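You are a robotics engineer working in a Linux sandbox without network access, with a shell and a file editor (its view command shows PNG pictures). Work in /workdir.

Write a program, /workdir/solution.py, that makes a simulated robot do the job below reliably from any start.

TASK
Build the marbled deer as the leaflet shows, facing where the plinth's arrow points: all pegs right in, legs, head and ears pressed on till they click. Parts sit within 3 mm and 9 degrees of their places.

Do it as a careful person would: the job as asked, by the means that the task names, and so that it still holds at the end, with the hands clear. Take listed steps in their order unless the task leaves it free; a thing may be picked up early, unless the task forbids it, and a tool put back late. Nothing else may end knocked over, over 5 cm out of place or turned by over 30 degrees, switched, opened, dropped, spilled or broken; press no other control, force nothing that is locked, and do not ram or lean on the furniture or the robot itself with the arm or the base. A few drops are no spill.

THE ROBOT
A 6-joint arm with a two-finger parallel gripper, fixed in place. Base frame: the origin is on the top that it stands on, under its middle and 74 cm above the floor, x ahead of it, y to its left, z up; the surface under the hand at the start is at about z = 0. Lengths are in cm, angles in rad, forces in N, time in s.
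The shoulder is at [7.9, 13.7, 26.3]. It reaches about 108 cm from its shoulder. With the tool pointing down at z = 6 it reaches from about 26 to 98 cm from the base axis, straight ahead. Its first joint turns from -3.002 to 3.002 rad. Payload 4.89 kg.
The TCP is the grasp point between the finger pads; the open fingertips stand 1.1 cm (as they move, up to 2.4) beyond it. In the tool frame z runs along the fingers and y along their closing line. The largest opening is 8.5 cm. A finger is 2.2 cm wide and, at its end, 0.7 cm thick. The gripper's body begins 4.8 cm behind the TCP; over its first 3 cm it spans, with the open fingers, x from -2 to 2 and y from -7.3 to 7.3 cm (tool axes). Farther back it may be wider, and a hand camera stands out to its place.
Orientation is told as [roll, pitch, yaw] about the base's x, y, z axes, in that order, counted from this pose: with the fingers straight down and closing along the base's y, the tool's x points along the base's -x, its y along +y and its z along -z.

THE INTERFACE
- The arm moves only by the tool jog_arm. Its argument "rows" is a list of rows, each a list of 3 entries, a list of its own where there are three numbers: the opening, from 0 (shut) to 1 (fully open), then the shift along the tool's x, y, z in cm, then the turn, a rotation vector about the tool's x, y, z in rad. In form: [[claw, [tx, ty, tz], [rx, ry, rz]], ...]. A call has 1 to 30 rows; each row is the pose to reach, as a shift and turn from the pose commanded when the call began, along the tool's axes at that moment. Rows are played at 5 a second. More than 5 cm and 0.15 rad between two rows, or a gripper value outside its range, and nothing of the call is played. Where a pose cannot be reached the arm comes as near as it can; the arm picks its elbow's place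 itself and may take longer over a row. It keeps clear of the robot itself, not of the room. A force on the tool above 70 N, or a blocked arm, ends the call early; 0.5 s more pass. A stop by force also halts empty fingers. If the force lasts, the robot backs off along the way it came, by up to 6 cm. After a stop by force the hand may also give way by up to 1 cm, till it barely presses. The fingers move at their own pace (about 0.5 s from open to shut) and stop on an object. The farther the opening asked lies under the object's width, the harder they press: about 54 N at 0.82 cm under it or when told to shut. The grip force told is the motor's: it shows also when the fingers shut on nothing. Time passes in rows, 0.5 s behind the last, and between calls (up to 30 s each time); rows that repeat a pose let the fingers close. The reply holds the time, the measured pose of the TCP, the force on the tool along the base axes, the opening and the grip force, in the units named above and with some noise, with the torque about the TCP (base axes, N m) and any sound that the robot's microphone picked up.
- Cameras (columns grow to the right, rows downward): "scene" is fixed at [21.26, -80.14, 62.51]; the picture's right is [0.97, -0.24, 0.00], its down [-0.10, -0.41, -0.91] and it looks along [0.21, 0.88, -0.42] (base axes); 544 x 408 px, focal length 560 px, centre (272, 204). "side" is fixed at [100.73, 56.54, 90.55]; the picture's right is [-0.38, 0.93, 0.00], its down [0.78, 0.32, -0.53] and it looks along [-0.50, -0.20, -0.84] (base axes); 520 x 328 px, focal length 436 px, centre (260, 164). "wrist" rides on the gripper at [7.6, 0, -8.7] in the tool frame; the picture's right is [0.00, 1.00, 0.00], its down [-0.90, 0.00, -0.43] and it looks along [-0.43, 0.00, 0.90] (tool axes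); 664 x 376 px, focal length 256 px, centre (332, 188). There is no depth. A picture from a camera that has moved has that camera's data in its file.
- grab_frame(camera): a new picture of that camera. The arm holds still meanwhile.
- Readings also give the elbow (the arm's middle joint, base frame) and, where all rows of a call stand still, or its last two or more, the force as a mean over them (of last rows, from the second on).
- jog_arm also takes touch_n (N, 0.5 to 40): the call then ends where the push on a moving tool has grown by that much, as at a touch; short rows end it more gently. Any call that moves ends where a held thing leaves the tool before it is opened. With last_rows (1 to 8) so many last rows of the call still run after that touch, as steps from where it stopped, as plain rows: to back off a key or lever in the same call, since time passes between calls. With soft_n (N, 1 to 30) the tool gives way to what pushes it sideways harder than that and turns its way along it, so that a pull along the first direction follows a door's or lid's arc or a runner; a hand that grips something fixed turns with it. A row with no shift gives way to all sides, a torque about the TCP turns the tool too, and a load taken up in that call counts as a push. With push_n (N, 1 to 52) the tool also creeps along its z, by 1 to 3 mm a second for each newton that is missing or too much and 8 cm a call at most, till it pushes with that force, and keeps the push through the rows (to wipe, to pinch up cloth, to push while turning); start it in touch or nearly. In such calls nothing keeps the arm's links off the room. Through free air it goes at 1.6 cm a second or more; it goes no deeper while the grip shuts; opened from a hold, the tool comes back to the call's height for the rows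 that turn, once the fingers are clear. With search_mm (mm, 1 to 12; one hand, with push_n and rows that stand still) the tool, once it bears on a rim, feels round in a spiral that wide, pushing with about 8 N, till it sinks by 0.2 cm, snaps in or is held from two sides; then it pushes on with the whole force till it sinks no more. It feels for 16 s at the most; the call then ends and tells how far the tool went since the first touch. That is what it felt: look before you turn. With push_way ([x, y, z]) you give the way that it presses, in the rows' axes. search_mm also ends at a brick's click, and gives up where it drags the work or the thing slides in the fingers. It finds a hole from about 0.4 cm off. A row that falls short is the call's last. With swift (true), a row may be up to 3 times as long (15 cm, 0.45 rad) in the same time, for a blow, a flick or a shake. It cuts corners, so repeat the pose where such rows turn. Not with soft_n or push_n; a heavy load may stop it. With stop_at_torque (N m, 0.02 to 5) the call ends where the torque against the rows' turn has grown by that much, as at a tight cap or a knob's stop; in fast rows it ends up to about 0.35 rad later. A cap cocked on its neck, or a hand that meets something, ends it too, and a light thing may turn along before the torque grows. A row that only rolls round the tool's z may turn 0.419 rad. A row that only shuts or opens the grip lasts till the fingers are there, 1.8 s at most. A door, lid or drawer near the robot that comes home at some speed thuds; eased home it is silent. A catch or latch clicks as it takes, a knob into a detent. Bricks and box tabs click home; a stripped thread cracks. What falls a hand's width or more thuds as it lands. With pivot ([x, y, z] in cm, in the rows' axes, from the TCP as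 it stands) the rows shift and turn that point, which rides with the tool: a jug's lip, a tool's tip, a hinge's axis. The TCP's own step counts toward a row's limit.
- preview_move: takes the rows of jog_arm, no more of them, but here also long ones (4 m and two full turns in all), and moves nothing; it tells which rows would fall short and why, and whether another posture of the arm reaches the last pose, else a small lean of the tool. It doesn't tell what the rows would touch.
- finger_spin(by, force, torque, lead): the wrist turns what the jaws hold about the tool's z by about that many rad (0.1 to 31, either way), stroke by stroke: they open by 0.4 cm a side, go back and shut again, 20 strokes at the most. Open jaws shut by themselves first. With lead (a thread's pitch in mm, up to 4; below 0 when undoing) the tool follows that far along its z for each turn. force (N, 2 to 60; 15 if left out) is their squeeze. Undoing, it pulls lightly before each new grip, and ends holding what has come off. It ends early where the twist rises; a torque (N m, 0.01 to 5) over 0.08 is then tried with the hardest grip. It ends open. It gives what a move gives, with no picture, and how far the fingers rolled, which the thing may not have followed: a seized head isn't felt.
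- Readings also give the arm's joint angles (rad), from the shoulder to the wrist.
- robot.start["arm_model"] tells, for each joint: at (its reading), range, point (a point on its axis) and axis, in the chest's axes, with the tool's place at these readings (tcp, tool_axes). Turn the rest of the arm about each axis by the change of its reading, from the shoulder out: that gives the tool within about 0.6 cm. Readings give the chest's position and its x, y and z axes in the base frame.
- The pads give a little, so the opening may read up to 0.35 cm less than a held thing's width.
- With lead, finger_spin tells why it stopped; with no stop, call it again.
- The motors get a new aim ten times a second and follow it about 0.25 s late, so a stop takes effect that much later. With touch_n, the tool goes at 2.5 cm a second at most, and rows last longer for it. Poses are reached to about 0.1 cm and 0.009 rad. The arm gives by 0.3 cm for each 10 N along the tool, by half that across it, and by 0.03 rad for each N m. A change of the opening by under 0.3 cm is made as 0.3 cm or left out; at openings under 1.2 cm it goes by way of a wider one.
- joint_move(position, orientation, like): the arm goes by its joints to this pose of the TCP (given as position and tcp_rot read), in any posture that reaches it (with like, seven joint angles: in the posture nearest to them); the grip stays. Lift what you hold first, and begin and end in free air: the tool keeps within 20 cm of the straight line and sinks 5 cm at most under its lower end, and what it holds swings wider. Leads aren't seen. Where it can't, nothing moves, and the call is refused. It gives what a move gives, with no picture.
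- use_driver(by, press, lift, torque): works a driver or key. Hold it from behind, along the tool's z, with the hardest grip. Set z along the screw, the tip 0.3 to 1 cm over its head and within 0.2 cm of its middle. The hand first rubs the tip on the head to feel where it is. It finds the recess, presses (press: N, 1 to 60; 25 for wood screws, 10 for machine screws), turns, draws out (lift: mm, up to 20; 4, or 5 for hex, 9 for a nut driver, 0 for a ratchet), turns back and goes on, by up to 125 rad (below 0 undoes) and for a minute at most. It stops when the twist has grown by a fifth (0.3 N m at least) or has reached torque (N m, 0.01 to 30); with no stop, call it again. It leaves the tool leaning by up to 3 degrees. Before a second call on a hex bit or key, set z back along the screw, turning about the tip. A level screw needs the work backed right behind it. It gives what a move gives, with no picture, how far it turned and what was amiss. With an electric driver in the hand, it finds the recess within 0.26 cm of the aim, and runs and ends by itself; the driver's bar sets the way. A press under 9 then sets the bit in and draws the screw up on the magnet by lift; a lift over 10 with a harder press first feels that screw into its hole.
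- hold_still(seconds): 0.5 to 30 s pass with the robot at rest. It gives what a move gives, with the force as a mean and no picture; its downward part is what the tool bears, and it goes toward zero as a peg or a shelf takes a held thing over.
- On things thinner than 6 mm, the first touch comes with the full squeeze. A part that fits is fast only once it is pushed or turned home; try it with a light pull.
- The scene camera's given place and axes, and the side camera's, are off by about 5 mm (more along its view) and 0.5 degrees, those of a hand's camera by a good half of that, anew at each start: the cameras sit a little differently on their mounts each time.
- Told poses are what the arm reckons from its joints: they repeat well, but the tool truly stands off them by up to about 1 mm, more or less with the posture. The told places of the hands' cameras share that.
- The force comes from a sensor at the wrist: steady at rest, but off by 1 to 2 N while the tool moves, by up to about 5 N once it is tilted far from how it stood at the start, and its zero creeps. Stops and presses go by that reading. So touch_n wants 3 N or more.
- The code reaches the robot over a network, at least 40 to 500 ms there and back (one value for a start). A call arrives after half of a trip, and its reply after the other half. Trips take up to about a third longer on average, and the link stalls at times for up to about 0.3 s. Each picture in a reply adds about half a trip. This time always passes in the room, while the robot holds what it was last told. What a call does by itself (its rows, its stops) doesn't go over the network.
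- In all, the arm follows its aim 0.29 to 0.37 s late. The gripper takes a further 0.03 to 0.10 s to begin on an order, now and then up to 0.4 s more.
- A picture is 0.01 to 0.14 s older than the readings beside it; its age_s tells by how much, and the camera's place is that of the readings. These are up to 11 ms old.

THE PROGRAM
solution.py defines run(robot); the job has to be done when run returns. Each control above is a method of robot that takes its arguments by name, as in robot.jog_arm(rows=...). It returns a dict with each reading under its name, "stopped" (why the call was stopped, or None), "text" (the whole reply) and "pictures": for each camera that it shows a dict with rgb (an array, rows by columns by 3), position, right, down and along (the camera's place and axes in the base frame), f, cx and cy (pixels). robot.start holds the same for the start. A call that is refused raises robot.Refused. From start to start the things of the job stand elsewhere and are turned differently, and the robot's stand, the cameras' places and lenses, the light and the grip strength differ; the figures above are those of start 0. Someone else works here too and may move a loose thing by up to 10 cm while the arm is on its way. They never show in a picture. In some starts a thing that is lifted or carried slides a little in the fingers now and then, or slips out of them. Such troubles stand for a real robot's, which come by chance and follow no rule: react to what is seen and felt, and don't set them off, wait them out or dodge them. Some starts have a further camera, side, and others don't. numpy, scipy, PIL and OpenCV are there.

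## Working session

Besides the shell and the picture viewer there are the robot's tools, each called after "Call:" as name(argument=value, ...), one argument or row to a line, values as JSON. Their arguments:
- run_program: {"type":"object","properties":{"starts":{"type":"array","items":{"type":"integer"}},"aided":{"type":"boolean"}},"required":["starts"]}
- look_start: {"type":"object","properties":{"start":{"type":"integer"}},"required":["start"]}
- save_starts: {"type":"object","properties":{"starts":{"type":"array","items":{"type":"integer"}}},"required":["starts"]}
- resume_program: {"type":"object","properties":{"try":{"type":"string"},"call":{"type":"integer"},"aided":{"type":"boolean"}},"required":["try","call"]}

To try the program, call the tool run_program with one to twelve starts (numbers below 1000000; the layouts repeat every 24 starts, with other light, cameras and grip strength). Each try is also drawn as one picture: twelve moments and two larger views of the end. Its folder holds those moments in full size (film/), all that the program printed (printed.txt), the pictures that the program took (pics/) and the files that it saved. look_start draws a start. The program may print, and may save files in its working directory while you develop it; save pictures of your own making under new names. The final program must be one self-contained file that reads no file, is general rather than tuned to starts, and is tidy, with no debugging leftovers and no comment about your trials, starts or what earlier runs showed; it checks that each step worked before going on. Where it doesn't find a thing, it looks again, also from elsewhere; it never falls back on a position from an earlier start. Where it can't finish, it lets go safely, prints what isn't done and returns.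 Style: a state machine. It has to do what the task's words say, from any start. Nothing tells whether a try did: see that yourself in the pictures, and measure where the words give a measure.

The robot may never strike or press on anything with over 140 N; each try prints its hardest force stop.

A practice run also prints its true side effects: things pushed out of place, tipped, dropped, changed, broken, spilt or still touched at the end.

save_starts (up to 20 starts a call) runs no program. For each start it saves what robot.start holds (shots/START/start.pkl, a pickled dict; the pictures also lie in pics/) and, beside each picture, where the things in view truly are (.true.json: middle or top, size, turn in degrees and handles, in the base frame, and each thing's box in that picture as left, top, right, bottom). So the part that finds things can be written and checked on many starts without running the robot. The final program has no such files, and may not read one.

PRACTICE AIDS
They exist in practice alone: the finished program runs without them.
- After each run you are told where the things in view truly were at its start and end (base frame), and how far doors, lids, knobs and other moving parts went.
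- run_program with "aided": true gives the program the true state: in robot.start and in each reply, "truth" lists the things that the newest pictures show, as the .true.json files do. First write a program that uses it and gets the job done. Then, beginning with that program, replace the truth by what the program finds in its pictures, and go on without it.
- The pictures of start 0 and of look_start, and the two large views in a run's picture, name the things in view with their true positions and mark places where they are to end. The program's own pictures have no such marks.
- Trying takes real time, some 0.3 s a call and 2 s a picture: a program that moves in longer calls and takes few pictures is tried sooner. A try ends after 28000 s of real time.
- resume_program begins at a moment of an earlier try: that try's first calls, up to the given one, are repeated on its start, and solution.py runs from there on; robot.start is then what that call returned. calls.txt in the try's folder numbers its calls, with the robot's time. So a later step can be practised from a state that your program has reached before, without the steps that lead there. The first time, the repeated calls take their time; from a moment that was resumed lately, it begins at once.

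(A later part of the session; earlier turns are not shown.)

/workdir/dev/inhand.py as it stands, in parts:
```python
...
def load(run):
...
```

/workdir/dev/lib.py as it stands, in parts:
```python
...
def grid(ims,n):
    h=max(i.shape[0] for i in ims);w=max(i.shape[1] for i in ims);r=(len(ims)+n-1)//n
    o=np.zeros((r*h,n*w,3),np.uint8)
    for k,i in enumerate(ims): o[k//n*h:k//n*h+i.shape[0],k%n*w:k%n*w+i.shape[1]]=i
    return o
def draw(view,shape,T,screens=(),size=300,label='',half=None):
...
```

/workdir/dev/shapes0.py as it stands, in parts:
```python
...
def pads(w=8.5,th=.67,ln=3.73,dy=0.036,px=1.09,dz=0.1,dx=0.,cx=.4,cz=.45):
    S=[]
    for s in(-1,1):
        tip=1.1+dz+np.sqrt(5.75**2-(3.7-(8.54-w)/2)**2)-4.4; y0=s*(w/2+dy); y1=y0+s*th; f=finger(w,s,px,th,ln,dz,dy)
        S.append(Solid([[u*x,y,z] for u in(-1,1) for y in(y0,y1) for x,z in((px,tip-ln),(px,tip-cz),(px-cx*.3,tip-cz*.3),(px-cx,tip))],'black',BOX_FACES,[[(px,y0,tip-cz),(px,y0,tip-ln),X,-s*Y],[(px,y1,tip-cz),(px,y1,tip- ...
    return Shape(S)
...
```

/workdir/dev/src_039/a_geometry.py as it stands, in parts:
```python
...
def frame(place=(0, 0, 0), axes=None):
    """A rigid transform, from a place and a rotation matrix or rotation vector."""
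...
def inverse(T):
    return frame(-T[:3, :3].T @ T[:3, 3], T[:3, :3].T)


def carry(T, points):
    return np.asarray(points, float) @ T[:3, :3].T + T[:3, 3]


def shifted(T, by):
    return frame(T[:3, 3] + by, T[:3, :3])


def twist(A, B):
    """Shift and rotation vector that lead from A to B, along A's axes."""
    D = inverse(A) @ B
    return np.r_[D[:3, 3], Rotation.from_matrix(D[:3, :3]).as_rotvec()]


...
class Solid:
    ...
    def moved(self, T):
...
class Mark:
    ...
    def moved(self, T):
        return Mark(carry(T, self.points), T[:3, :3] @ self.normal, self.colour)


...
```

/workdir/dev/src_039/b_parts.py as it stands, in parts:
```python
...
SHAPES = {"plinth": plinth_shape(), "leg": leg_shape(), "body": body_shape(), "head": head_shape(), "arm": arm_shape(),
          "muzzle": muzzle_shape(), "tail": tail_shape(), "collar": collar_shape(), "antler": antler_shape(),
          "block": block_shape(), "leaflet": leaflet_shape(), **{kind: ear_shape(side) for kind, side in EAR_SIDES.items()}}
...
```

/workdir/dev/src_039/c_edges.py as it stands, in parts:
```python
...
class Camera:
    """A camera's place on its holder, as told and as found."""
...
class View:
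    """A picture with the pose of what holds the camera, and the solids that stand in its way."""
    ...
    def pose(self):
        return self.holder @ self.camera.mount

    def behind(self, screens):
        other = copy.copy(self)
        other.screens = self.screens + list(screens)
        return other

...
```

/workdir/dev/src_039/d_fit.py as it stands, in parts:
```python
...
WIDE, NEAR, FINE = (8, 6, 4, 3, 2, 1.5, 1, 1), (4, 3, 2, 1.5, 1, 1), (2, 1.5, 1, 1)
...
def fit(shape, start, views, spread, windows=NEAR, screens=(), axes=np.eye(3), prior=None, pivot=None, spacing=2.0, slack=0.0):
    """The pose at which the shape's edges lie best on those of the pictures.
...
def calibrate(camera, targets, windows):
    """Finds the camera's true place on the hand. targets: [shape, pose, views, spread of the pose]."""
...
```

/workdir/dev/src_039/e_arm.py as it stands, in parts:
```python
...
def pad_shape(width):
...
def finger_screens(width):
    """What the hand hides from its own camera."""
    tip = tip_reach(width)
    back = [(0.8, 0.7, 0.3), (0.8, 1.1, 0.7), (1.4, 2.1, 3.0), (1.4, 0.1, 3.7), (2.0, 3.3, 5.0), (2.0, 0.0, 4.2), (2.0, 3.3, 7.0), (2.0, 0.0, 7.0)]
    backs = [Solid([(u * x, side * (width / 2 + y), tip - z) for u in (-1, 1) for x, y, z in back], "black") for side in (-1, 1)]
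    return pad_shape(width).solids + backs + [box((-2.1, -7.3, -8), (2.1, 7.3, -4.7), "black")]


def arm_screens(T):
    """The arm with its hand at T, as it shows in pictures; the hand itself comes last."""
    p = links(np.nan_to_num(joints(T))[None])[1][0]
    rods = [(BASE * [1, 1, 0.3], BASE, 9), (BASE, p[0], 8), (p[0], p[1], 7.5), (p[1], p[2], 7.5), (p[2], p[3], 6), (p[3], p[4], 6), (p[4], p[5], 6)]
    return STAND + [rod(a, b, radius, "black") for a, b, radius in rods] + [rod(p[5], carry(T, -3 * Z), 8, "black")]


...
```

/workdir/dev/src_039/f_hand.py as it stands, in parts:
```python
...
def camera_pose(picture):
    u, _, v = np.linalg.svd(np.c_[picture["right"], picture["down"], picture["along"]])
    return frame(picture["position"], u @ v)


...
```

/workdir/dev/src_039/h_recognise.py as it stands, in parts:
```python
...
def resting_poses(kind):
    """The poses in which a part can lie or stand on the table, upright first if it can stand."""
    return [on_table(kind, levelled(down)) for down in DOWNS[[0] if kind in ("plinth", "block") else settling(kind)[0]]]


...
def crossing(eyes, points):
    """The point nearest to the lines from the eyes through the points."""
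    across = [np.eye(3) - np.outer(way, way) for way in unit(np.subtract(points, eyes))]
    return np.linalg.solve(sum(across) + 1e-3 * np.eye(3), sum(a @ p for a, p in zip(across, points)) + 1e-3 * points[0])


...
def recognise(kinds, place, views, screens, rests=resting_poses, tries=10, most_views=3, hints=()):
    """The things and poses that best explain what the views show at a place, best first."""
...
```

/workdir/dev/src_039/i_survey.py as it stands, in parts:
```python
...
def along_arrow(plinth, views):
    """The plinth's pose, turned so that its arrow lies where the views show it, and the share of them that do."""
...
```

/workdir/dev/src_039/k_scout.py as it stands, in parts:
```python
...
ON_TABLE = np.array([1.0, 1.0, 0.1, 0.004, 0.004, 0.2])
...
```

View /tmp/m.png

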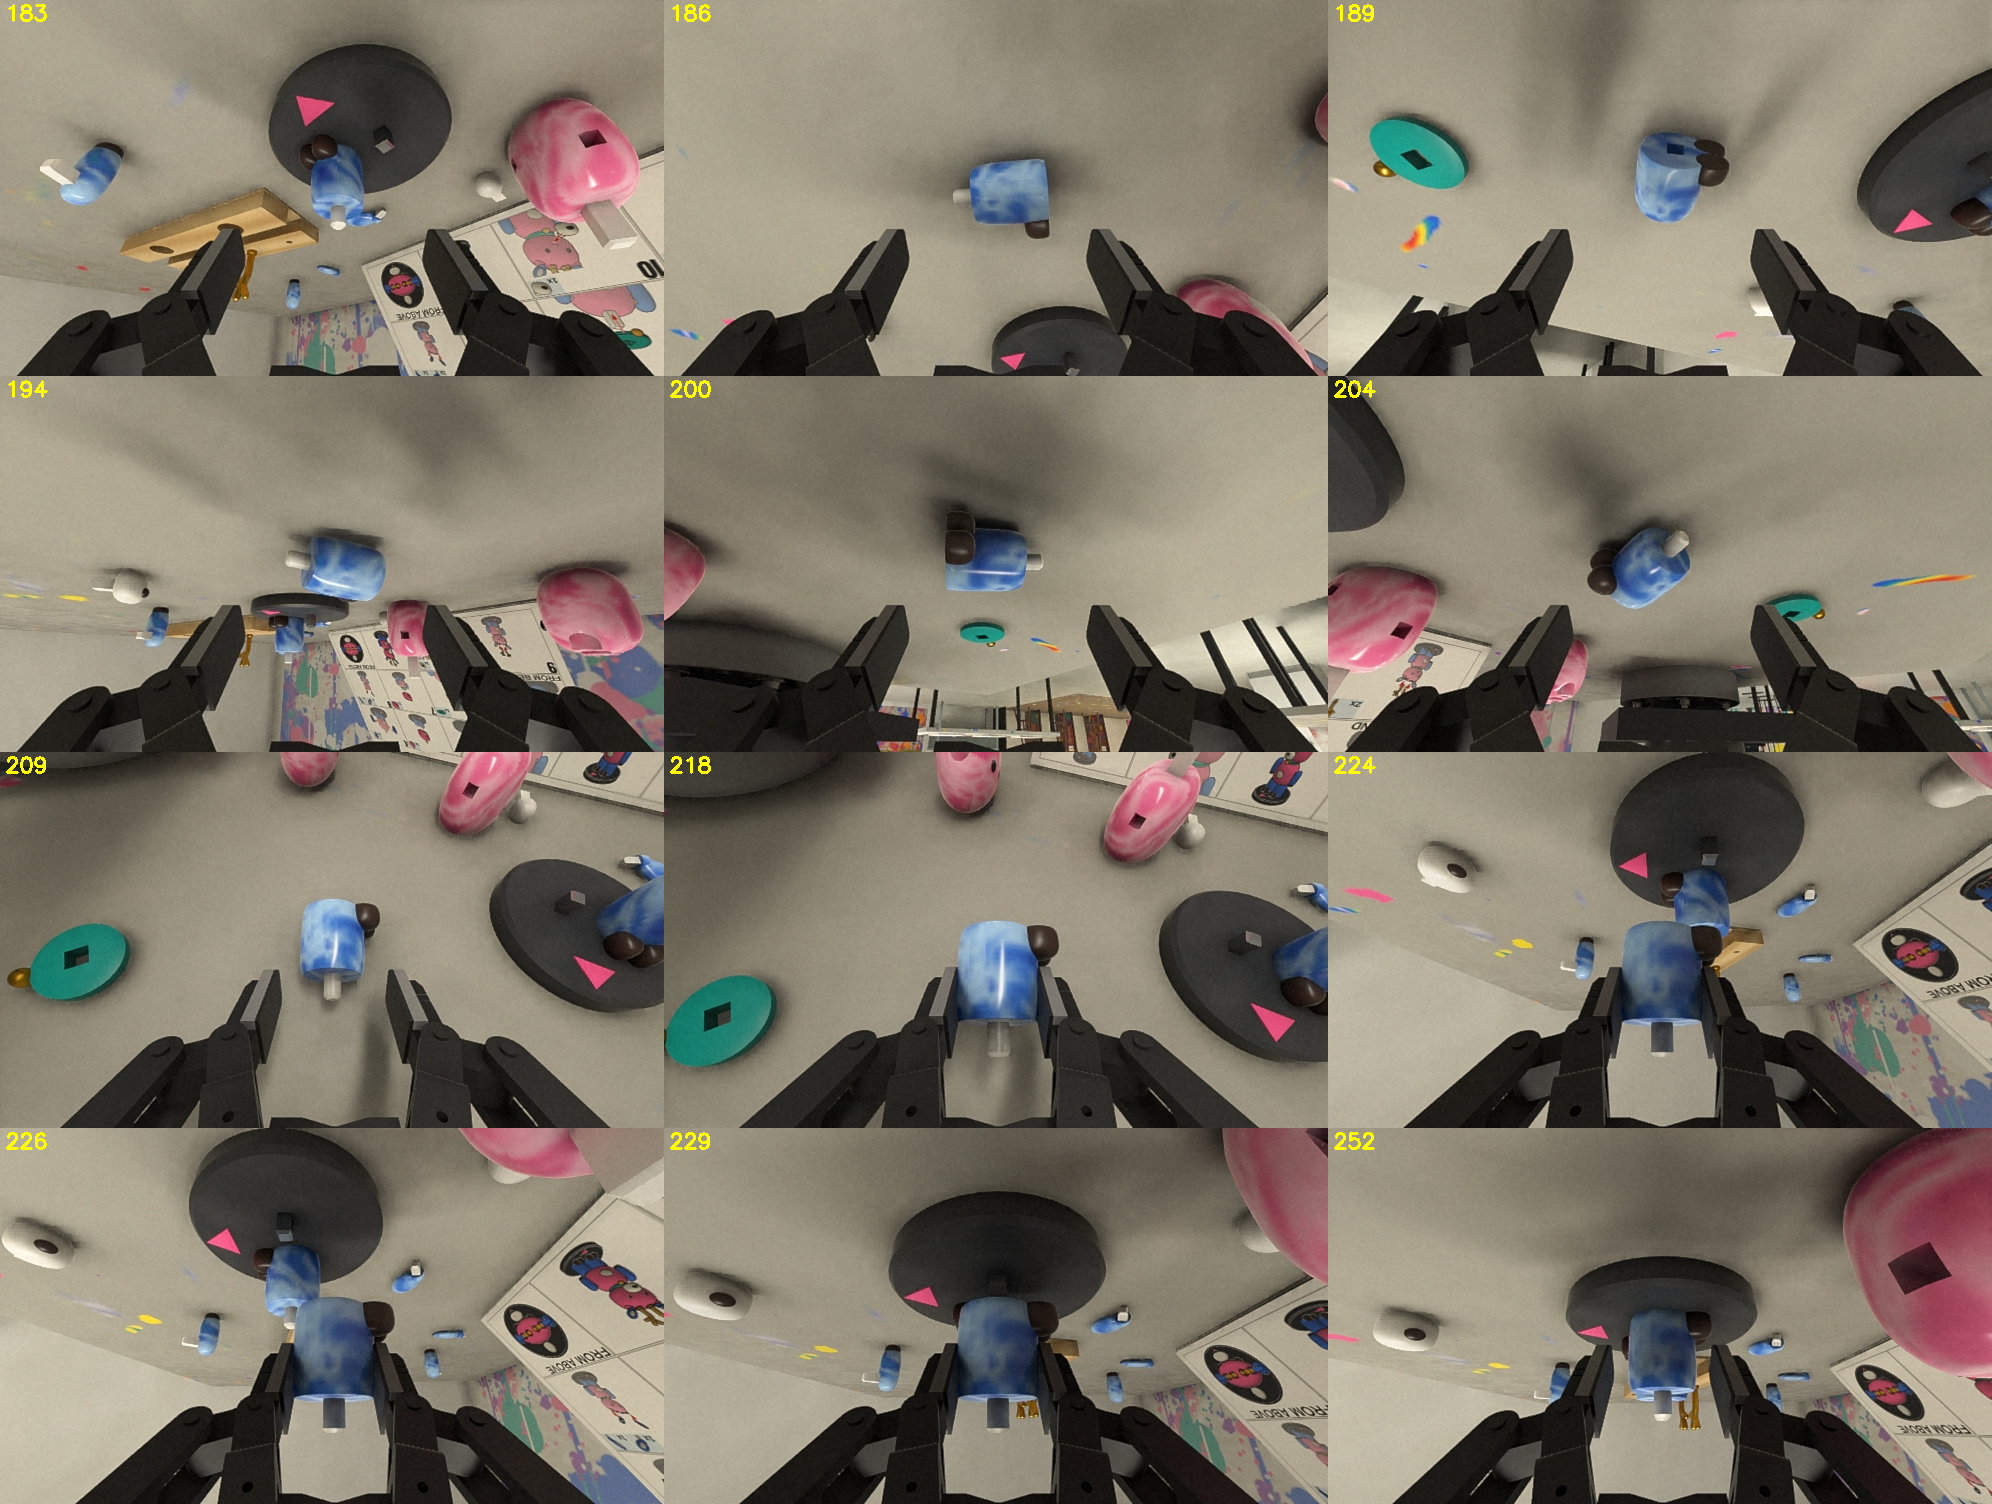

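```bash
cd /workdir; cat runs/039_start222/pics/186_wrist.json; cat dev/src/c_edges.py dev/src/d_fit.py; cat dev/src/j_table.py
```

```text
{"position": [35.33, 7.94, 15.97], "right": [-0.8685, 0.4959, 0.0041], "down": [0.4482, 0.7814, 0.4342], "along": [0.212, 0.3789, -0.9007], "f": 255.5, "cx": 332.0, "cy": 188.0, "age_s": 0.048}# ---------------------------------------------------------------- pictures and edge fitting

def ramp(v, low, high):
    return np.clip((v - low) / (high - low), 0, 1)


def likeness(rgb, colour):
    """How much balanced pixels (the table is 1, 1, 1) look like a colour, from 0 to 1."""
    r, g, b = np.moveaxis(np.log(np.maximum(rgb, 0) + 0.06), -1, 0)
    light = rgb.mean(-1)
    if colour == "blue":
        return ramp(b - r, 0.12, 0.3) * ramp(g - r, -0.03, 0.06) * ramp(b - g, 0.0, 0.08)
    if colour == "pink":
        return ramp(r - g, 0.12, 0.28) * ramp(b - g, -0.1, 0.0) * ramp(r - b, 0.0, 0.08)
    if colour == "teal":
        return ramp(g - r, 0.25, 0.5) * ramp(g - b, -0.15, -0.03)
    if colour == "gold":
        return ramp(g - b, 0.45, 0.8) * ramp(r - g, 0.05, 0.18)
    if colour == "wood":
        return ramp(r - b, 0.2, 0.35) * ramp(g - b, 0.1, 0.2) * ramp(r - g, 0.03, 0.1) * ramp(g - b, 0.9, 0.6)
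    tint = np.maximum(np.abs(r - g), np.abs(b - g))
    if colour == "white":
        return ramp(tint, 0.3, 0.15) * ramp(light, 0.3, 0.6)
    if colour == "black":
        return ramp(light, 0.85, 0.5) * ramp(tint, 0.55, 0.35)
    return ramp(rgb[..., 1], 0.9, 0.5)


class Camera:
    """A camera's place on its holder, as told and as found."""

    def __init__(self, mount):
        self.told = self.mount = mount


class View:
    """A picture with the pose of what holds the camera, and the solids that stand in its way."""

    def __init__(self, picture, holder, camera, screens=()):
        rgb = picture["rgb"].astype(np.float32)
        some = rgb[::4, ::4].reshape(-1, 3)
        plain = (np.ptp(some, axis=1) < 0.35 * some.max(1)) & (some.mean(1) > 60)
        self.grey = np.median(some[plain], 0) if plain.sum() > 200 else np.full(3, 128, np.float32)
        self.rgb = rgb / self.grey
        self.f, self.centre = picture["f"], np.array([picture["cx"], picture["cy"]]) - 0.5
        self.size = np.array(rgb.shape[1::-1])
        self.holder, self.camera, self.screens = holder, camera, list(screens)

    @property
    def pose(self):
        return self.holder @ self.camera.mount

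    def behind(self, screens):
        other = copy.copy(self)
        other.screens = self.screens + list(screens)
        return other

    def moved(self, T):
        """The same picture, with the camera and its screens moved."""
        other = copy.copy(self)
        other.holder, other.screens = T @ self.holder, [solid.moved(T) for solid in self.screens]
        return other

    def pixels(self, local):
        return self.centre + self.f * local[..., :2] / np.maximum(local[..., 2:], 0.5)

    def project(self, points):
        return self.pixels(carry(inverse(self.pose), points))

    def rays(self, pixels):
        flat = (np.asarray(pixels, float) - self.centre) / self.f
        return np.concatenate([flat, np.ones_like(flat[..., :1])], -1) @ self.pose[:3, :3].T

    def on_level(self, pixels, z):
        eye, rays = self.pose[:3, 3], self.rays(pixels)
        return eye + rays * (z - eye[2]) / np.minimum(rays[..., 2:], -0.02)

    def inside(self, pixels, border=3):
        return ((pixels >= border) & (pixels <= self.size - 1 - border)).all(-1)

    def shows(self, points, screens=(), grow=0.0):
        """Which of the points lie in the picture with nothing before them."""
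        eye, flat = self.pose[:3, 3], np.reshape(points, (-1, 3))
        shown = self.inside(self.project(flat)) & ((flat - eye) @ self.pose[:3, 2] > 1)
        shown[shown] = first_hit(self.screens + list(screens), eye, flat[shown] - eye, grow) > 1
        return shown.reshape(np.shape(points)[:-1])

    def sample(self, pixels, image=None):
        where, image = np.asarray(pixels, np.float32), self.rgb if image is None else image
        got = cv2.remap(image, where.reshape(len(where), -1, 2), None, cv2.INTER_CUBIC, borderMode=cv2.BORDER_REPLICATE)
        return got.reshape(where.shape[:-1] + image.shape[2:])


Edges = namedtuple("Edges", "points pixels normals colours crease source")


def outline(shape, T, view, screens=(), spacing=2.0):
    """Points along the edges of a shape at pose T that the view should show."""
    to_camera = inverse(view.pose) @ T
    eye = inverse(to_camera)[:3, 3]
    pieces = []
    for i, solid in enumerate(shape.solids):
        local = carry(to_camera, solid.points)
        if local[:, 2].min() < 1.0:
            continue
        order = cv2.convexHull(view.pixels(local).astype(np.float32), returnPoints=False).ravel()
        loop = solid.points[order]
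        pieces.append((loop, np.roll(loop, -1, 0), solid.colour, i, False, 0, order))
        if len(solid.lines):
            sight = unit(eye - solid.lines[:, 0])[:, None]
            shown = np.flatnonzero(((solid.lines[:, 2:] * sight).sum(-1) > 0.15).all(1))
            if len(shown):
                pieces.append((solid.lines[shown, 0], solid.lines[shown, 1], solid.colour, i, True, 1, shown))
    for i, mark in enumerate(shape.marks):
        if unit(eye - mark.points.mean(0)) @ mark.normal > 0.3:
            order = np.arange(len(mark.points))
            if cv2.contourArea(view.pixels(carry(to_camera, mark.points)).astype(np.float32), True) < 0:
                order = order[::-1]
            loop = mark.points[order]
            pieces.append((loop, np.roll(loop, -1, 0), mark.colour, -1 - i, False, 2, order))
    found = []
    for start, end, colour, owner, crease, kind, order in pieces:
        step = view.pixels(carry(to_camera, end)) - view.pixels(carry(to_camera, start))
        length = np.linalg.norm(step, axis=1) + 1e-9
        total = np.cumsum(length)
        at = np.arange(spacing / 2, total[-1], max(spacing, total[-1] / 250))
        k = np.searchsorted(total, at)
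        share = 1 - (total[k] - at) / length[k]
        n = len(at)
        found.append((start[k] + (end[k] - start[k]) * share[:, None], step[k, ::-1] * [1, -1] / length[k, None],
                      np.full(n, colour, "U6"), np.full(n, owner), np.full(n, crease),
                      np.c_[np.full(n, kind), np.full(n, owner), order[k], np.roll(order, -1)[k], share]))
    if not found:
        return Edges(np.zeros((0, 3)), np.zeros((0, 2)), np.zeros((0, 2)), np.zeros(0, "U6"), np.zeros(0, bool), np.zeros((0, 5)))
    points, normals, colours, owners, crease, source = (np.concatenate(c) for c in zip(*found))
    pixels = view.pixels(carry(to_camera, points))
    keep = view.inside(pixels)
    rays = points - eye
    reach = np.linalg.norm(rays, axis=1)
    for i, solid in enumerate(shape.solids):
        depth = (1 - solid.entry(eye, rays)) * reach
        keep &= (owners == i) | (depth < np.where(owners < 0, 0.6, 0.0))
    world = carry(T, points)
    eye = view.pose[:3, 3]
    keep &= first_hit(list(screens) + view.screens, eye, world - eye, 0.12) > 1 - 0.15 / reach
    return Edges(points[keep], pixels[keep], normals[keep], colours[keep], crease[keep], source[keep])


CONTRAST = np.array([[0.3, 0.59, 0.11], [0.7, -0.7, 0.0], [-0.3, -0.3, 0.6]], np.float32).T


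def find_edges(view, edges, window):
    """For each edge point, the offset of the picture's edge along its normal, and how sure that is."""
    n = len(edges.pixels)
    if not n:
        return np.zeros(0), np.zeros(0)
    steps = np.arange(-2 * round(2 * window) - 6, 2 * round(2 * window) + 7) / 2
    along = edges.normals[:, ::-1] * [1, -1]
    line = edges.pixels[:, None] + steps[:, None] * edges.normals[:, None]
    rgb = sum(view.sample(line + side * along[:, None]) for side in (-0.8, 0, 0.8)) / 3
    change = (rgb[:, 4:-2] + rgb[:, 5:-1] / 2 - rgb[:, 2:-4] - rgb[:, 1:-5] / 2) @ CONTRAST / 2
    inner, outer = rgb[:, :-6], rgb[:, 6:]
    slope = np.linalg.norm(change, axis=-1)
    strength = slope / (0.25 + (inner + outer).mean(-1) / 2)
    fits = np.ones_like(strength)
    for colour in set(edges.colours):
        rows = (edges.colours == colour) & ~edges.crease
        fits[rows] = 0.15 + 0.85 * likeness(inner[rows], colour)
        if colour == "gold":
            fits[rows] = np.maximum(fits[rows], 0.7 * likeness(inner[rows], "black"))
        if colour == "hole":
            fits[rows] *= change[rows, :, 0] > 0
        elif colour != "white":
            fits[rows] *= 1 - 0.5 * likeness(outer[rows], colour)
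    offsets = steps[3:-3]
    peak = np.zeros_like(strength, bool)
    peak[:, 1:-1] = (slope[:, 1:-1] >= slope[:, :-2]) & (slope[:, 1:-1] > slope[:, 2:])
    sure = peak * fits * strength ** 2 / (strength ** 2 + 0.035 ** 2)
    best = (sure * (0.1 + np.minimum(strength, 0.2)) * np.exp(-0.5 * (offsets / window) ** 2)).argmax(1)
    best = np.clip(best, 1, len(offsets) - 2)
    row = np.arange(n)
    before, here, after = (slope[row, best + k] for k in (-1, 0, 1))
    fine = np.clip((after - before) / np.maximum(2 * here - before - after, 1e-6) / 4, -0.25, 0.25)
    return offsets[best] + fine, sure[row, best] * np.where(edges.crease, 0.4, 1.0)


def pixel_gradient(view, local, normals):
    """How a point's pixel moves along the normal as the point moves along the camera's axes."""
    flat = (normals * local[:, :2]).sum(1, keepdims=True) / local[:, 2:]
    return np.c_[normals, -flat] * view.f / local[:, 2:]
Fit = namedtuple("Fit", "pose score spread seen")
WIDE, NEAR, FINE = (8, 6, 4, 3, 2, 1.5, 1, 1), (4, 3, 2, 1.5, 1, 1), (2, 1.5, 1, 1)
EDGE_NOISE, VIEW_NOISE = 1.0, 0.015
MOUNT_ERROR = np.array([0.2, 0.2, 0.3, 0.004, 0.004, 0.004])


def weights(offsets, sure, window):
    return sure / (1 + (offsets / (0.3 + 0.4 * window)) ** 2) ** 2 / EDGE_NOISE ** 2


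def drop_unknowns(H, g, spreads):
    """Takes the last unknowns, which have these spreads about zero, out of normal equations."""
    n = len(g) - len(spreads)
    gain = H[:n, n:] @ np.linalg.inv(H[n:, n:] + np.diag(1 / np.square(spreads)))
    return H[:n, :n] - gain @ H[n:, :n], g[:n] - gain @ g[n:]


def fit(shape, start, views, spread, windows=NEAR, screens=(), axes=np.eye(3), prior=None, pivot=None, spacing=2.0, slack=0.0):
    """The pose at which the shape's edges lie best on those of the pictures.

    spread tells how far it may be from prior: three shifts of the pivot and three turns, along axes.
    The score is the share of the edges that the pictures bear out; slack is how far the shape itself may be off.
    """
    prior = start if prior is None else prior
    pivot = shape.middle if pivot is None else pivot
    T, hold = start, 1 / np.square(spread)
    for window in windows:
        centre = carry(T, pivot)
        H, g, hits, seen = np.zeros((7, 7)), np.zeros(7), 0.0, 0.0
        for view in views:
            edges = outline(shape, T, view, screens, spacing * (1.5 if window > 2 else 1))
            if len(edges.points) < 4:
                continue
            world, pose = carry(T, edges.points), view.pose
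            local = carry(inverse(pose), world)
            loose = np.maximum(slack * view.f / local[:, 2], 1)
            offsets, sure = find_edges(view, edges, max(window, loose.mean()))
            slope = pixel_gradient(view, local, edges.normals) @ pose[:3, :3].T
            swell = np.where(edges.crease, 0.0, 1.0)
            J = np.c_[slope @ axes, np.cross(world - centre, slope) @ axes, swell, slope]
            w = weights(offsets / loose, sure, window) / loose ** 2
            dH, dg = drop_unknowns(J.T @ (J * w[:, None]), J.T @ (w * offsets), [VIEW_NOISE if len(views) > 1 else 1e-4] * 3)
            H, g = H + dH, g + dg
            hits += (ramp(sure, 0.1, 0.4) * ramp(np.abs(offsets) / loose, 1.5, 0.7))[~edges.crease].sum()
            seen += swell.sum()
        H, g = drop_unknowns(H, g, [0.15])
        back = np.r_[(carry(prior, pivot) - centre) @ axes, Rotation.from_matrix(prior[:3, :3] @ T[:3, :3].T).as_rotvec() @ axes]
        H = H + np.diag(hold)
        change = np.linalg.solve(H, g + hold * back)
        R = turn(axes @ change[3:])
        T = frame(centre + axes @ change[:3] - R @ centre, R) @ T
    return Fit(T, hits / max(seen, 1), np.sqrt(np.diag(np.linalg.inv(H))), seen)


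def calibrate(camera, targets, windows):
    """Finds the camera's true place on the hand. targets: [shape, pose, views, spread of the pose]."""
    for window in windows:
        H = np.diag(1 / np.square(MOUNT_ERROR))
        g, back = H @ twist(camera.mount, camera.told), []
        for shape, T, views, spread in targets:
            A, b = np.zeros((12, 12)), np.zeros(12)
            for view in views:
                edges = outline(shape, T, view)
                offsets, sure = find_edges(view, edges, window)
                C = inverse(view.pose) @ T
                local = carry(C, edges.points)
                slope = pixel_gradient(view, local, edges.normals)
                own = slope @ C[:3, :3]
                J = np.c_[-slope, -np.cross(local, slope), own, np.cross(edges.points, own), slope]
                w = weights(offsets, sure, window)
                dA, db = drop_unknowns(J.T @ (J * w[:, None]), J.T @ (w * offsets), [VIEW_NOISE] * 3)
                A, b = A + dA, b + db
            dH, dg = drop_unknowns(A, b, spread)
            H, g = H + dH, g + dg
            back.append((A[6:, 6:] + np.diag(1 / np.square(spread)), A[6:, :6], b[6:]))
        change = np.linalg.solve(H, g)
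        camera.mount = camera.mount @ frame(change[:3], change[3:])
        for target, (own, mixed, b) in zip(targets, back):
            step = np.linalg.solve(own, b - mixed @ change)
            target[1] = target[1] @ frame(step[:3], step[3:])
# ---------------------------------------------------------------- what is known of the table

SEATS = {"plinth": np.eye(4)}
for _step in STEPS:
    SEATS[_step.name] = SEATS[_step.onto] @ _step.seat
KINDS = {"plinth": "plinth", **{step.name: step.kind for step in STEPS}}


class Thing:
    """A loose thing, where it was last seen, and how well it was made out there."""

    def __init__(self, kind, pose, score=1.0):
        self.kind, self.pose, self.score = kind, pose, score
        self.snags, self.stopovers, self.at_ease = 0, 0, False

    @property
    def shape(self):
        return SHAPES[self.kind]

    @property
    def place(self):
        return carry(self.pose, self.shape.middle)

    @property
    def lying(self):
        """Its pose, put right on the table if it is about there."""
        level = underside(self.kind, self.pose)
        return shifted(self.pose, -Z * level * (level < 0.25))

    @property
    def solids(self):
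        return self.shape.moved(self.pose).solids


def family(kind):
    return kind.split()[-1]


class Table:
    """The loose things, the fixtures, and the deer as far as it is built."""

    def __init__(self):
        self.things, self.walls, self.known_top = [], [], []
        self.plinth = self.leaflet = None
        self.built = {"plinth": np.eye(4)}

    def due(self):
        return [step for step in STEPS if step.name not in self.built]

    def wanted(self):
        """The kinds of the things that should be lying loose, each as often as it is there."""
        return ["block"] + [step.kind for step in self.due()]

    def like(self, kind):
        return [thing for thing in self.things if family(thing.kind) == family(kind)]

    def share(self, kind):
        return sum(family(other) == family(kind) for other in self.wanted())

    def missing(self, score):
        """The kinds of which too few have been made out that well."""
        return sorted({kind for kind in self.wanted() if sum(thing.score >= score for thing in self.like(kind)) < self.share(kind)})

    def add(self, thing):
        """Notes a thing; where that makes one too many of its kind, the least certain goes."""
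        self.things.append(thing)
        self.known_top.append(thing.place)
        if len(self.like(thing.kind)) > self.share(thing.kind):
            self.things.remove(min(self.like(thing.kind), key=lambda other: other.score))

    def is_uneven(self, place):
        return min(solid.gap(place * [1, 1, 0]) for solid in self.solids() if is_support(solid)) < 4

    def in_groove(self, thing):
        """Whether a thing reaches down into the block's groove, where little of it shows."""
        points = carry(thing.pose, SHAPES[thing.kind].points)
        return any((np.abs(carry(inverse(block.pose), points)) < (11.5, 1.2, 1.7)).all(1).any() for block in self.like("block"))

    def explaining(self, colour):
        """The known solids that account for a patch of that colour in a picture."""
        return [solid for solid in self.solids() if not is_support(solid) or solid.colour == colour]

    def ground(self, step):
        """Places all over the table round the plinth, within the arm's reach."""
        steps = np.arange(-56, 57, step)
        places = self.plinth[:3, 3] * [1, 1, 0] + np.stack(np.meshgrid(steps, steps, [0]), -1).reshape(-1, 3)
        x, y, _ = carry(inverse(self.leaflet.pose), places).T
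        return places[(np.min([solid.gap(places + Z) for solid in self.walls + STAND], 0) > 1) & ((np.abs(x) > 21) | (y < -9.5))
                      & (np.linalg.norm(places - self.plinth[:3, 3], axis=1) < 56) & (np.linalg.norm(places[:, :2] - BASE[:2], axis=1) < 102)]

    def deer(self, names=None):
        """The built parts, or those of them that are named, in the plinth's axes."""
        names = self.built if names is None else names
        return sum((SHAPES[KINDS[name]].moved(self.built[name]) for name in names), Shape())

    def seat(self, step):
        return self.plinth @ self.built[step.onto] @ step.seat

    def deer_solids(self, without=None):
        return self.deer([name for name in self.built if name != without]).moved(self.plinth).solids

    def surroundings(self, without=None):
        return self.walls + [solid for thing in self.things + [self.leaflet] if thing not in (without, None) for solid in thing.solids]

    def solids(self, without=None):
        return self.surroundings(without) + ([] if self.plinth is None else self.deer_solids())

    def growth(self, step=None):
        """The solids that the deer gains before that step, or in all."""
        steps = itertools.takewhile(lambda other: other is not step, self.due())
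        return [solid for other in steps for solid in SHAPES[other.kind].moved(self.plinth @ SEATS[other.name]).solids]

    def foreseen(self, step, without):
        """What will stand round a part when that step has come."""
        kinds = {"block", "leaflet"} | {other.kind for other in itertools.dropwhile(lambda other: other is not step, STEPS)}
        things = [thing for thing in self.things + [self.leaflet] if thing.kind in kinds and thing is not without]
        return self.walls + self.deer_solids() + self.growth(step) + [solid for thing in things for solid in thing.solids]

    def free_spots(self, without=None, count=2):
        """Roomy places within easy reach, on the part of the table where things have been seen to lie."""
        hull = cv2.convexHull(np.array(self.known_top, np.float32)[:, :2].copy())
        (left, near), (right, far) = hull.min((0, 1)), hull.max((0, 1))
        spots = np.array([(x, y, 0) for x in np.arange(left, right, 2) for y in np.arange(near, far, 2)
                          if cv2.pointPolygonTest(hull, (float(x), float(y)), True) > -3])
        solids = self.solids(without) + self.growth() + STAND
        room, tall = (np.min([solid.gap(spots + height * Z) for solid in solids], 0) for height in (2, 15))
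        awkward = np.maximum(np.abs(np.linalg.norm(spots[:, :2] - BASE[:2], axis=1) - 60) - 12, 0)
        merit = np.minimum(room, 10) + 0.3 * np.minimum(tall, 22) - 0.4 * awkward
        chosen = []
        for i in np.argsort(-merit):
            if len(chosen) < count and room[i] > 4.5 and all(np.linalg.norm(spots[i] - other) > 10 for other in chosen):
                chosen.append(spots[i])
        return chosen


def viewpoints(place, distances, slants, mount):
    """Hand poses whose camera looks at a place, with the distance and the slant of each."""
    poses, notes = [], []
    for distance, slant, yaw in itertools.product(distances, slants, np.radians(np.arange(0, 360, 15))):
        R = turn(Z * yaw) @ HAND_DOWN @ turn(-Y * slant)
        poses.append(frame(place - R @ (mount[:3, 3] + distance * mount[:3, 2]), R))
        notes.append((distance, slant))
    return np.array(poses), *np.transpose(notes)


def hidden_share(eye, place, radius, screens):
    """How much of a ball round a place the screens hide from an eye."""
    points = place + radius * np.array([0 * X, X, -X, Y, -Y, Z])
    return np.mean(first_hit(screens, eye, points - eye) < 1)
```

```bash
cd /workdir; cat dev/src/f_hand.py; grep -n "def finger_screens" -A22 dev/src/*.py | cut -d- -f3- | head -60
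```

```text
# ---------------------------------------------------------------- driving the robot

class Trouble(Exception):
    """A step did not go as planned."""


class NoWay(Trouble):
    """The hand can't get to a pose; it has not moved."""


def tool_pose(reading):
    return frame(reading["position"], Rotation.from_euler("xyz", reading["tcp_rot"]).as_matrix() @ HAND_DOWN)


def camera_pose(picture):
    u, _, v = np.linalg.svd(np.c_[picture["right"], picture["down"], picture["along"]])
    return frame(picture["position"], u @ v)


class Hand:
    """The robot's controls, in terms of hand poses in the base frame."""

    def __init__(self, robot):
        self.robot, self.reading = robot, robot.start
        self.pose = self.aim = tool_pose(robot.start)
        self.camera = Camera(inverse(self.pose) @ camera_pose(robot.start["pictures"]["wrist"]))
        self.fixed_cameras = [name for name in robot.start["pictures"] if name != "wrist"]
        self.opening = FULL_WIDTH
        self.clicks = 0

    @property
    def width(self):
        return float(np.clip(self.reading["width"], 0, FULL_WIDTH))

    @property
    def holds(self):
        return self.width > self.opening + 0.3

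    def note(self, reading):
        self.reading, self.pose = reading, tool_pose(reading)
        heard = reading["text"].partition("heard:")[2]
        self.clicks += "snap" in heard or "click" in heard

    def play(self, poses, rest=0, **options):
        """Goes through the poses and rests at the last; returns why it stopped early, or None."""
        poses = list(poses) + [poses[-1]] * rest
        while poses:
            rows, last = [], np.zeros(6)
            while poses and len(rows) < 30 and np.linalg.norm(last[3:]) < 1.5:
                goal = twist(self.aim, poses[0])
                n = int(np.ceil(max(np.linalg.norm(goal[:3] - last[:3]) / 4.8, np.linalg.norm(goal[3:] - last[3:]) / 0.145, 1e-6)))
                last = last + (goal - last) / n
                rows.append([self.opening / FULL_WIDTH, last[:3].tolist(), last[3:].tolist()])
                poses = poses[n == 1:]
            self.note(self.robot.jog_arm(rows=rows, **options))
            stopped = self.reading["stopped"] or ("out of reach" if "out of reach" in self.reading["text"] else None)
            if stopped and "on the row's line" in stopped:
                way = self.aim[:3, :3] @ unit(last[:3])
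                self.aim = shifted(self.aim, way * ((self.pose - self.aim)[:3, 3] @ way))
            elif stopped or "push_n" in options:
                self.aim = self.pose
            else:
                self.aim = self.aim @ frame(last[:3], last[3:])
            if stopped and "left the tool" in stopped:
                raise Trouble("the part slipped out of the fingers")
            if stopped:
                return stopped
        return None

    def reaches(self, poses):
        """Whether the robot says that it can go through the poses, as far as they lie within less than a full turn."""
        rows = [np.zeros(6)]
        for pose in poses:
            row = twist(self.aim, pose)
            other = row[3:] * (1 - 2 * np.pi / max(np.linalg.norm(row[3:]), 1e-9))
            row[3:] = min(row[3:].copy(), other, key=lambda vector: np.linalg.norm(vector - rows[-1][3:]))
            if np.linalg.norm(row[3:]) > 5:
                break
            rows.append(row)
        some = [rows[i] for i in np.linspace(len(rows) - 1, 0, min(len(rows), 30)).astype(int)[::-1]]
        try:
            return "fall short" not in self.robot.preview_move(rows=[[1, row[:3].tolist(), row[3:].tolist()] for row in some])["text"]
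        except self.robot.Refused:
            return True

    def go(self, poses, **options):
        """A move through free air."""
        stopped = self.play(poses, **options)
        if stopped:
            raise Trouble(f"a move was cut short: {stopped}")
        if apart(self.aim, self.pose)[0] > 0.3:
            self.aim = self.pose

    def move(self, T, pace=2.0):
        self.go(straight(self.aim, T, pace))

    def settle(self, T, pace=1.0):
        """Goes to T and takes out what the arm falls short of it."""
        self.move(T, pace)
        distance, angle = apart(self.pose, T)
        if distance > 0.08 or angle > 0.012:
            self.go([T @ inverse(self.pose) @ self.aim])

    def feel(self, shift, force, pace):
        """Moves straight by the shift until it meets that force; returns whether it did."""
        return self.play(straight(self.aim, shifted(self.aim, shift), pace), touch_n=force) is not None

    def touch_down(self, width):
        """Lowers the open fingers to the table, and lifts them by as much as they swing forward in closing to that width."""
        self.feel(-Z * (tip_height(self.pose, self.width) + 0.2), 3, 0.06)
        log("touched down", tip_height(self.pose, self.width))
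        swing = tip_height(self.pose, self.width) - tip_height(self.pose, width)
        self.move(shifted(self.aim, Z * (self.pose[2, 3] - self.aim[2, 3] + swing + 0.03)))

    def push(self, way, force, poses):
        """Presses along a way with that force while it goes through the poses."""
        self.play(poses, push_n=force, push_way=(way @ self.aim[:3, :3]).tolist())

    def rest(self):
        """The force on the tool as it stands still."""
        self.play([self.aim], rest=2)
        return np.array(self.reading.get("mean force", self.reading["force"]))

    def set_opening(self, width, gently=False):
        width = float(np.clip(width, 0, FULL_WIDTH))
        if gently:
            steps = np.linspace(self.opening, width, int(abs(width - self.opening) / 0.35) + 2)[1:]
            self.note(self.robot.jog_arm(rows=[[w / FULL_WIDTH, [0, 0, 0], [0, 0, 0]] for w in steps[-28:]]))
        self.opening = width
        self.play([self.aim], rest=1)

    def look(self):
        picture = self.robot.grab_frame(camera="wrist")["pictures"]["wrist"]
        self.pose = camera_pose(picture) @ inverse(self.camera.told)
        view = View(picture, self.pose, self.camera, [solid.moved(self.pose) for solid in finger_screens(self.width)])
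        view.bare = view.moved(inverse(self.pose))
        return view

    def look_from(self, name):
        picture = self.robot.grab_frame(camera=name)["pictures"][name]
        return View(picture, camera_pose(picture), Camera(np.eye(4)), arm_screens(self.pose))
dev/src/e_arm.py:85:def finger_screens(width):
    """What the hand hides from its own camera."""
    tip = tip_reach(width)
    back = [(0.8, 0.7, 0.3), (0.8, 1.1, 0.7), (1.4, 2.1, 3.0), (1.4, 0.1, 3.7), (2.0, 3.3, 5.0), (2.0, 0.0, 4.2), (2.0, 3.3, 7.0), (2.0, 0.0, 7.0)]
    backs = [Solid([(u * x, side * (width / 2 + y), tip - z) for u in (-1, 1) for x, y, z in back], "black") for side in (-1, 1)]
    return pad_shape(width).solids + backs + [box((-2.1, -7.3, -8), (2.1, 7.3, -4.7), "black")]


def arm_screens(T):
    """The arm with its hand at T, as it shows in pictures; the hand itself comes last."""
    p = links(np.nan_to_num(joints(T))[None])[1][0]
    rods = [(BASE * [1, 1, 0.3], BASE, 9), (BASE, p[0], 8), (p[0], p[1], 7.5), (p[1], p[2], 7.5), (p[2], p[3], 6), (p[3], p[4], 6), (p[4], p[5], 6)]
    return STAND + [rod(a, b, radius, "black") for a, b, radius in rods] + [rod(p[5], carry(T, -3 * Z), 8, "black")]


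def segment_gap(points, start, end):
    start, step = start[:, None], (end - start)[:, None]
    share = np.clip(((points - start) * step).sum(-1) / (step * step).sum(-1), 0, 1)
    return np.linalg.norm(points - start - share[..., None] * step, axis=-1)


def ball_gaps(centres, radii, solids, level=0.0, enough=4.0):
    """The least gap between each row of balls and the solids or that level."""
```

```bash
cd /workdir; cat >> dev/lib.py <<'E'
def pic_of(d,n,c='wrist'):
    p=json.load(open(f'{d}/pics/{n:03d}_{c}.json')); p['rgb']=cv2.imread(f'{d}/pics/{n:03d}_{c}.png')[:,:,::-1].copy(); return p
class Pics:
    """views of a final-build run"""
    def __init__(s,run):
        s.d=glob.glob(f'/workdir/runs/{run}*')[0]; p=pic_of(s.d,0)
        told=frame((7.6,0,-8.7),np.linalg.svd(np.c_[[0,1,0],[-.9,0,-.43],[-.43,0,.9]])[0]@np.linalg.svd(np.c_[[0,1,0],[-.9,0,-.43],[-.43,0,.9]])[2])
        s.camera=Camera(told); s.ns=sorted(int(os.path.basename(f).split('_')[0]) for f in glob.glob(s.d+'/pics/*_wrist.png'))
    def view(s,n,w=8.5):
        p=pic_of(s.d,n); H=camera_pose(p)@inverse(s.camera.told)
        v=View(p,H,s.camera,[x.moved(H) for x in finger_screens(w)]); v.bare=v.moved(inverse(H)); v.n=n
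        return v.behind(arm_screens(H)[:-1])
    def calib(s,plinth_ns,place):
        camera=s.camera; pads=[]; found=[]
        for n,w in zip(s.ns[1:3],(2.5,8.5)):
            v=s.view(n,w).bare; v.screens=[]; pads.append([pad_shape(w),np.eye(4),[v],[0.01]*3+[1e-3]*3])
        for offset in itertools.product((0, -0.25, 0.25), (0, -0.3, 0.3), (0, -0.45, 0.45)):
            camera.mount = camera.told @ frame(offset)
            calibrate(camera, [[shape, np.eye(4), views, spread] for shape, _, views, spread in pads], (6, 4, 3, 2, 1.5, 1))
            found.append((np.mean([fit(shape, T, views, spread, (1,)).score for shape, T, views, spread in pads]), camera.mount))
        camera.mount = max(found, key=lambda e: e[0])[1]
        views=[s.view(n) for n in plinth_ns]
        start=recognise(['plinth'],np.array(place,float),views,[],tries=6,most_views=4)[0].pose
        start,arrow=along_arrow(fit(SHAPES['plinth'],start,views,ON_TABLE,WIDE).pose,views)
        start=fit(SHAPES['plinth'],start,views,ON_TABLE,WIDE).pose
        pl=[SHAPES['plinth'],shifted(start,-Z*start[2,3]),views,[1,1,.004,.003,.003,.2]]
        calibrate(camera,pads+[pl],NEAR+FINE); r=fit(SHAPES['plinth'],pl[1],views,ON_TABLE,FINE); s.plinth=r.pose
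        print('camera',twist(camera.told,camera.mount),'plinth',r.score,r.pose[:3,3])
E
cat > /tmp/a.py <<'E'
exec(open('/workdir/dev/lib.py').read())
P=Pics('039_start222')
vs=[P.view(n) for n in (52,57,62,66)]
print(crossing([v.pose[:3,3] for v in vs],[v.pose[:3,3]+v.pose[:3,2]*10 for v in vs]))
pl=crossing([v.pose[:3,3] for v in vs],[v.pose[:3,3]+v.pose[:3,2]*10 for v in vs])
P.calib((52,57,62,66),pl*[1,1,0])
V=[P.view(n) for n in (186,189,194,200,204)]
place=crossing([v.pose[:3,3] for v in V],[v.pose[:3,3]+v.pose[:3,2]*10 for v in V]); print(place)
ims=[]
for k in range(2,6):
    ms=recognise(['arm','left ear','right ear','leg'],place,V[:k],[],most_views=k)
    for m in ms: print(k,m.kind,round(m.score,2),m.pose[2,:3].round(2),m.pose[:3,1].round(2),m.pose[:3,2].round(2),carry(m.pose,SHAPES[m.kind].middle).round(1))
for m in ms[:3]: ims+=[draw(v,SHAPES[m.kind],m.pose,label=f'{m.score:.2f}') for v in V]
cv2.imwrite('/tmp/m.png',grid(ims,5))
print([r[2,:3].round(2) for r in resting_poses('leg')])
pickle.dump((P.camera.mount,P.plinth),open('/tmp/c222.pkl','wb'))
E
OMP_NUM_THREADS=1 python3 /tmp/a.py
```

```text
[43.026 33.553  1.495]
camera [-0.056 -0.022  0.066 -0.005 -0.003  0.   ] plinth 0.9446786965673065 [43.045 33.511 -0.016]
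[38.823 14.037  1.485]
2 leg 0.89 [ 1.   -0.01 -0.07] [-0.39 -0.92 -0.01] [ 0.92 -0.38 -0.07] [39.  14.9  1.5]
2 leg 0.54 [-0.99  0.11  0.1 ] [-0.35 -0.93  0.11] [-0.93  0.36  0.1 ] [37.7 15.5  1.5]
2 leg 0.47 [ 0.99 -0.03  0.1 ] [ 0.37  0.93 -0.03] [-0.92  0.37  0.1 ] [37.4 14.6  1.6]
2 arm 0.31 [-0.42  0.91 -0.02] [-0.17 -0.38  0.91] [-0.93  0.38 -0.02] [38.4 14.5  1.7]
3 leg 0.31 [0.99 0.16 0.03] [-0.57 -0.81  0.16] [ 0.82 -0.57  0.03] [39.1 14.2  1.7]
3 leg 0.29 [0.99 0.13 0.07] [0.35 0.93 0.13] [-0.94  0.35  0.07] [37.3 14.3  1.7]
3 arm 0.28 [0.81 0.43 0.4 ] [-0.41 -0.81  0.43] [ 0.89 -0.24  0.4 ] [38.3 13.7  1.2]
3 arm 0.26 [0.21 0.98 0.03] [0.09 0.19 0.98] [-0.94  0.33  0.03] [38.9 14.4  1.2]
4 leg 0.89 [ 1.   -0.01 -0.07] [-0.38 -0.92 -0.01] [ 0.92 -0.38 -0.07] [39.  14.9  1.5]
4 leg 0.47 [ 0.99 -0.01  0.1 ] [ 0.38  0.93 -0.01] [-0.92  0.37  0.1 ] [37.4 14.6  1.6]
4 leg 0.28 [-0.99  0.12 -0.04] [0.36 0.93 0.12] [ 0.93 -0.35 -0.04] [38.8 14.3  1.7]
4 arm 0.27 [0.88 0.   0.48] [ 0.04 -1.    0.  ] [0.88 0.03 0.48] [38.6 14.6  1.2]
5 leg 0.41 [-0.99  0.13 -0.05] [0.36 0.92 0.13] [ 0.93 -0.36 -0.05] [38.8 14.1  1.5]
5 leg 0.3 [0.99 0.12 0.02] [-0.32 -0.94  0.12] [ 0.95 -0.32  0.02] [39.4 15.   1.7]
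5 arm 0.27 [ 0.23 -0.97 -0.  ] [-0.2  -0.11 -0.97] [ 0.51 -0.86 -0.  ] [38.9 15.   1.1]
5 arm 0.25 [ 0.28  0.96 -0.01] [-0.21 -0.19  0.96] [ 0.64 -0.77 -0.01] [37.7 14.1  1.1]
[array([0., 0., 1.]), array([0.98, 0.19, 0.01]), array([-0.99,  0.12, -0.02]), array([ 0.52,  0.79, -0.32]), array([ 0.27, -0.96,  0.01]), array([ 0.02,  0.94, -0.33])]
```

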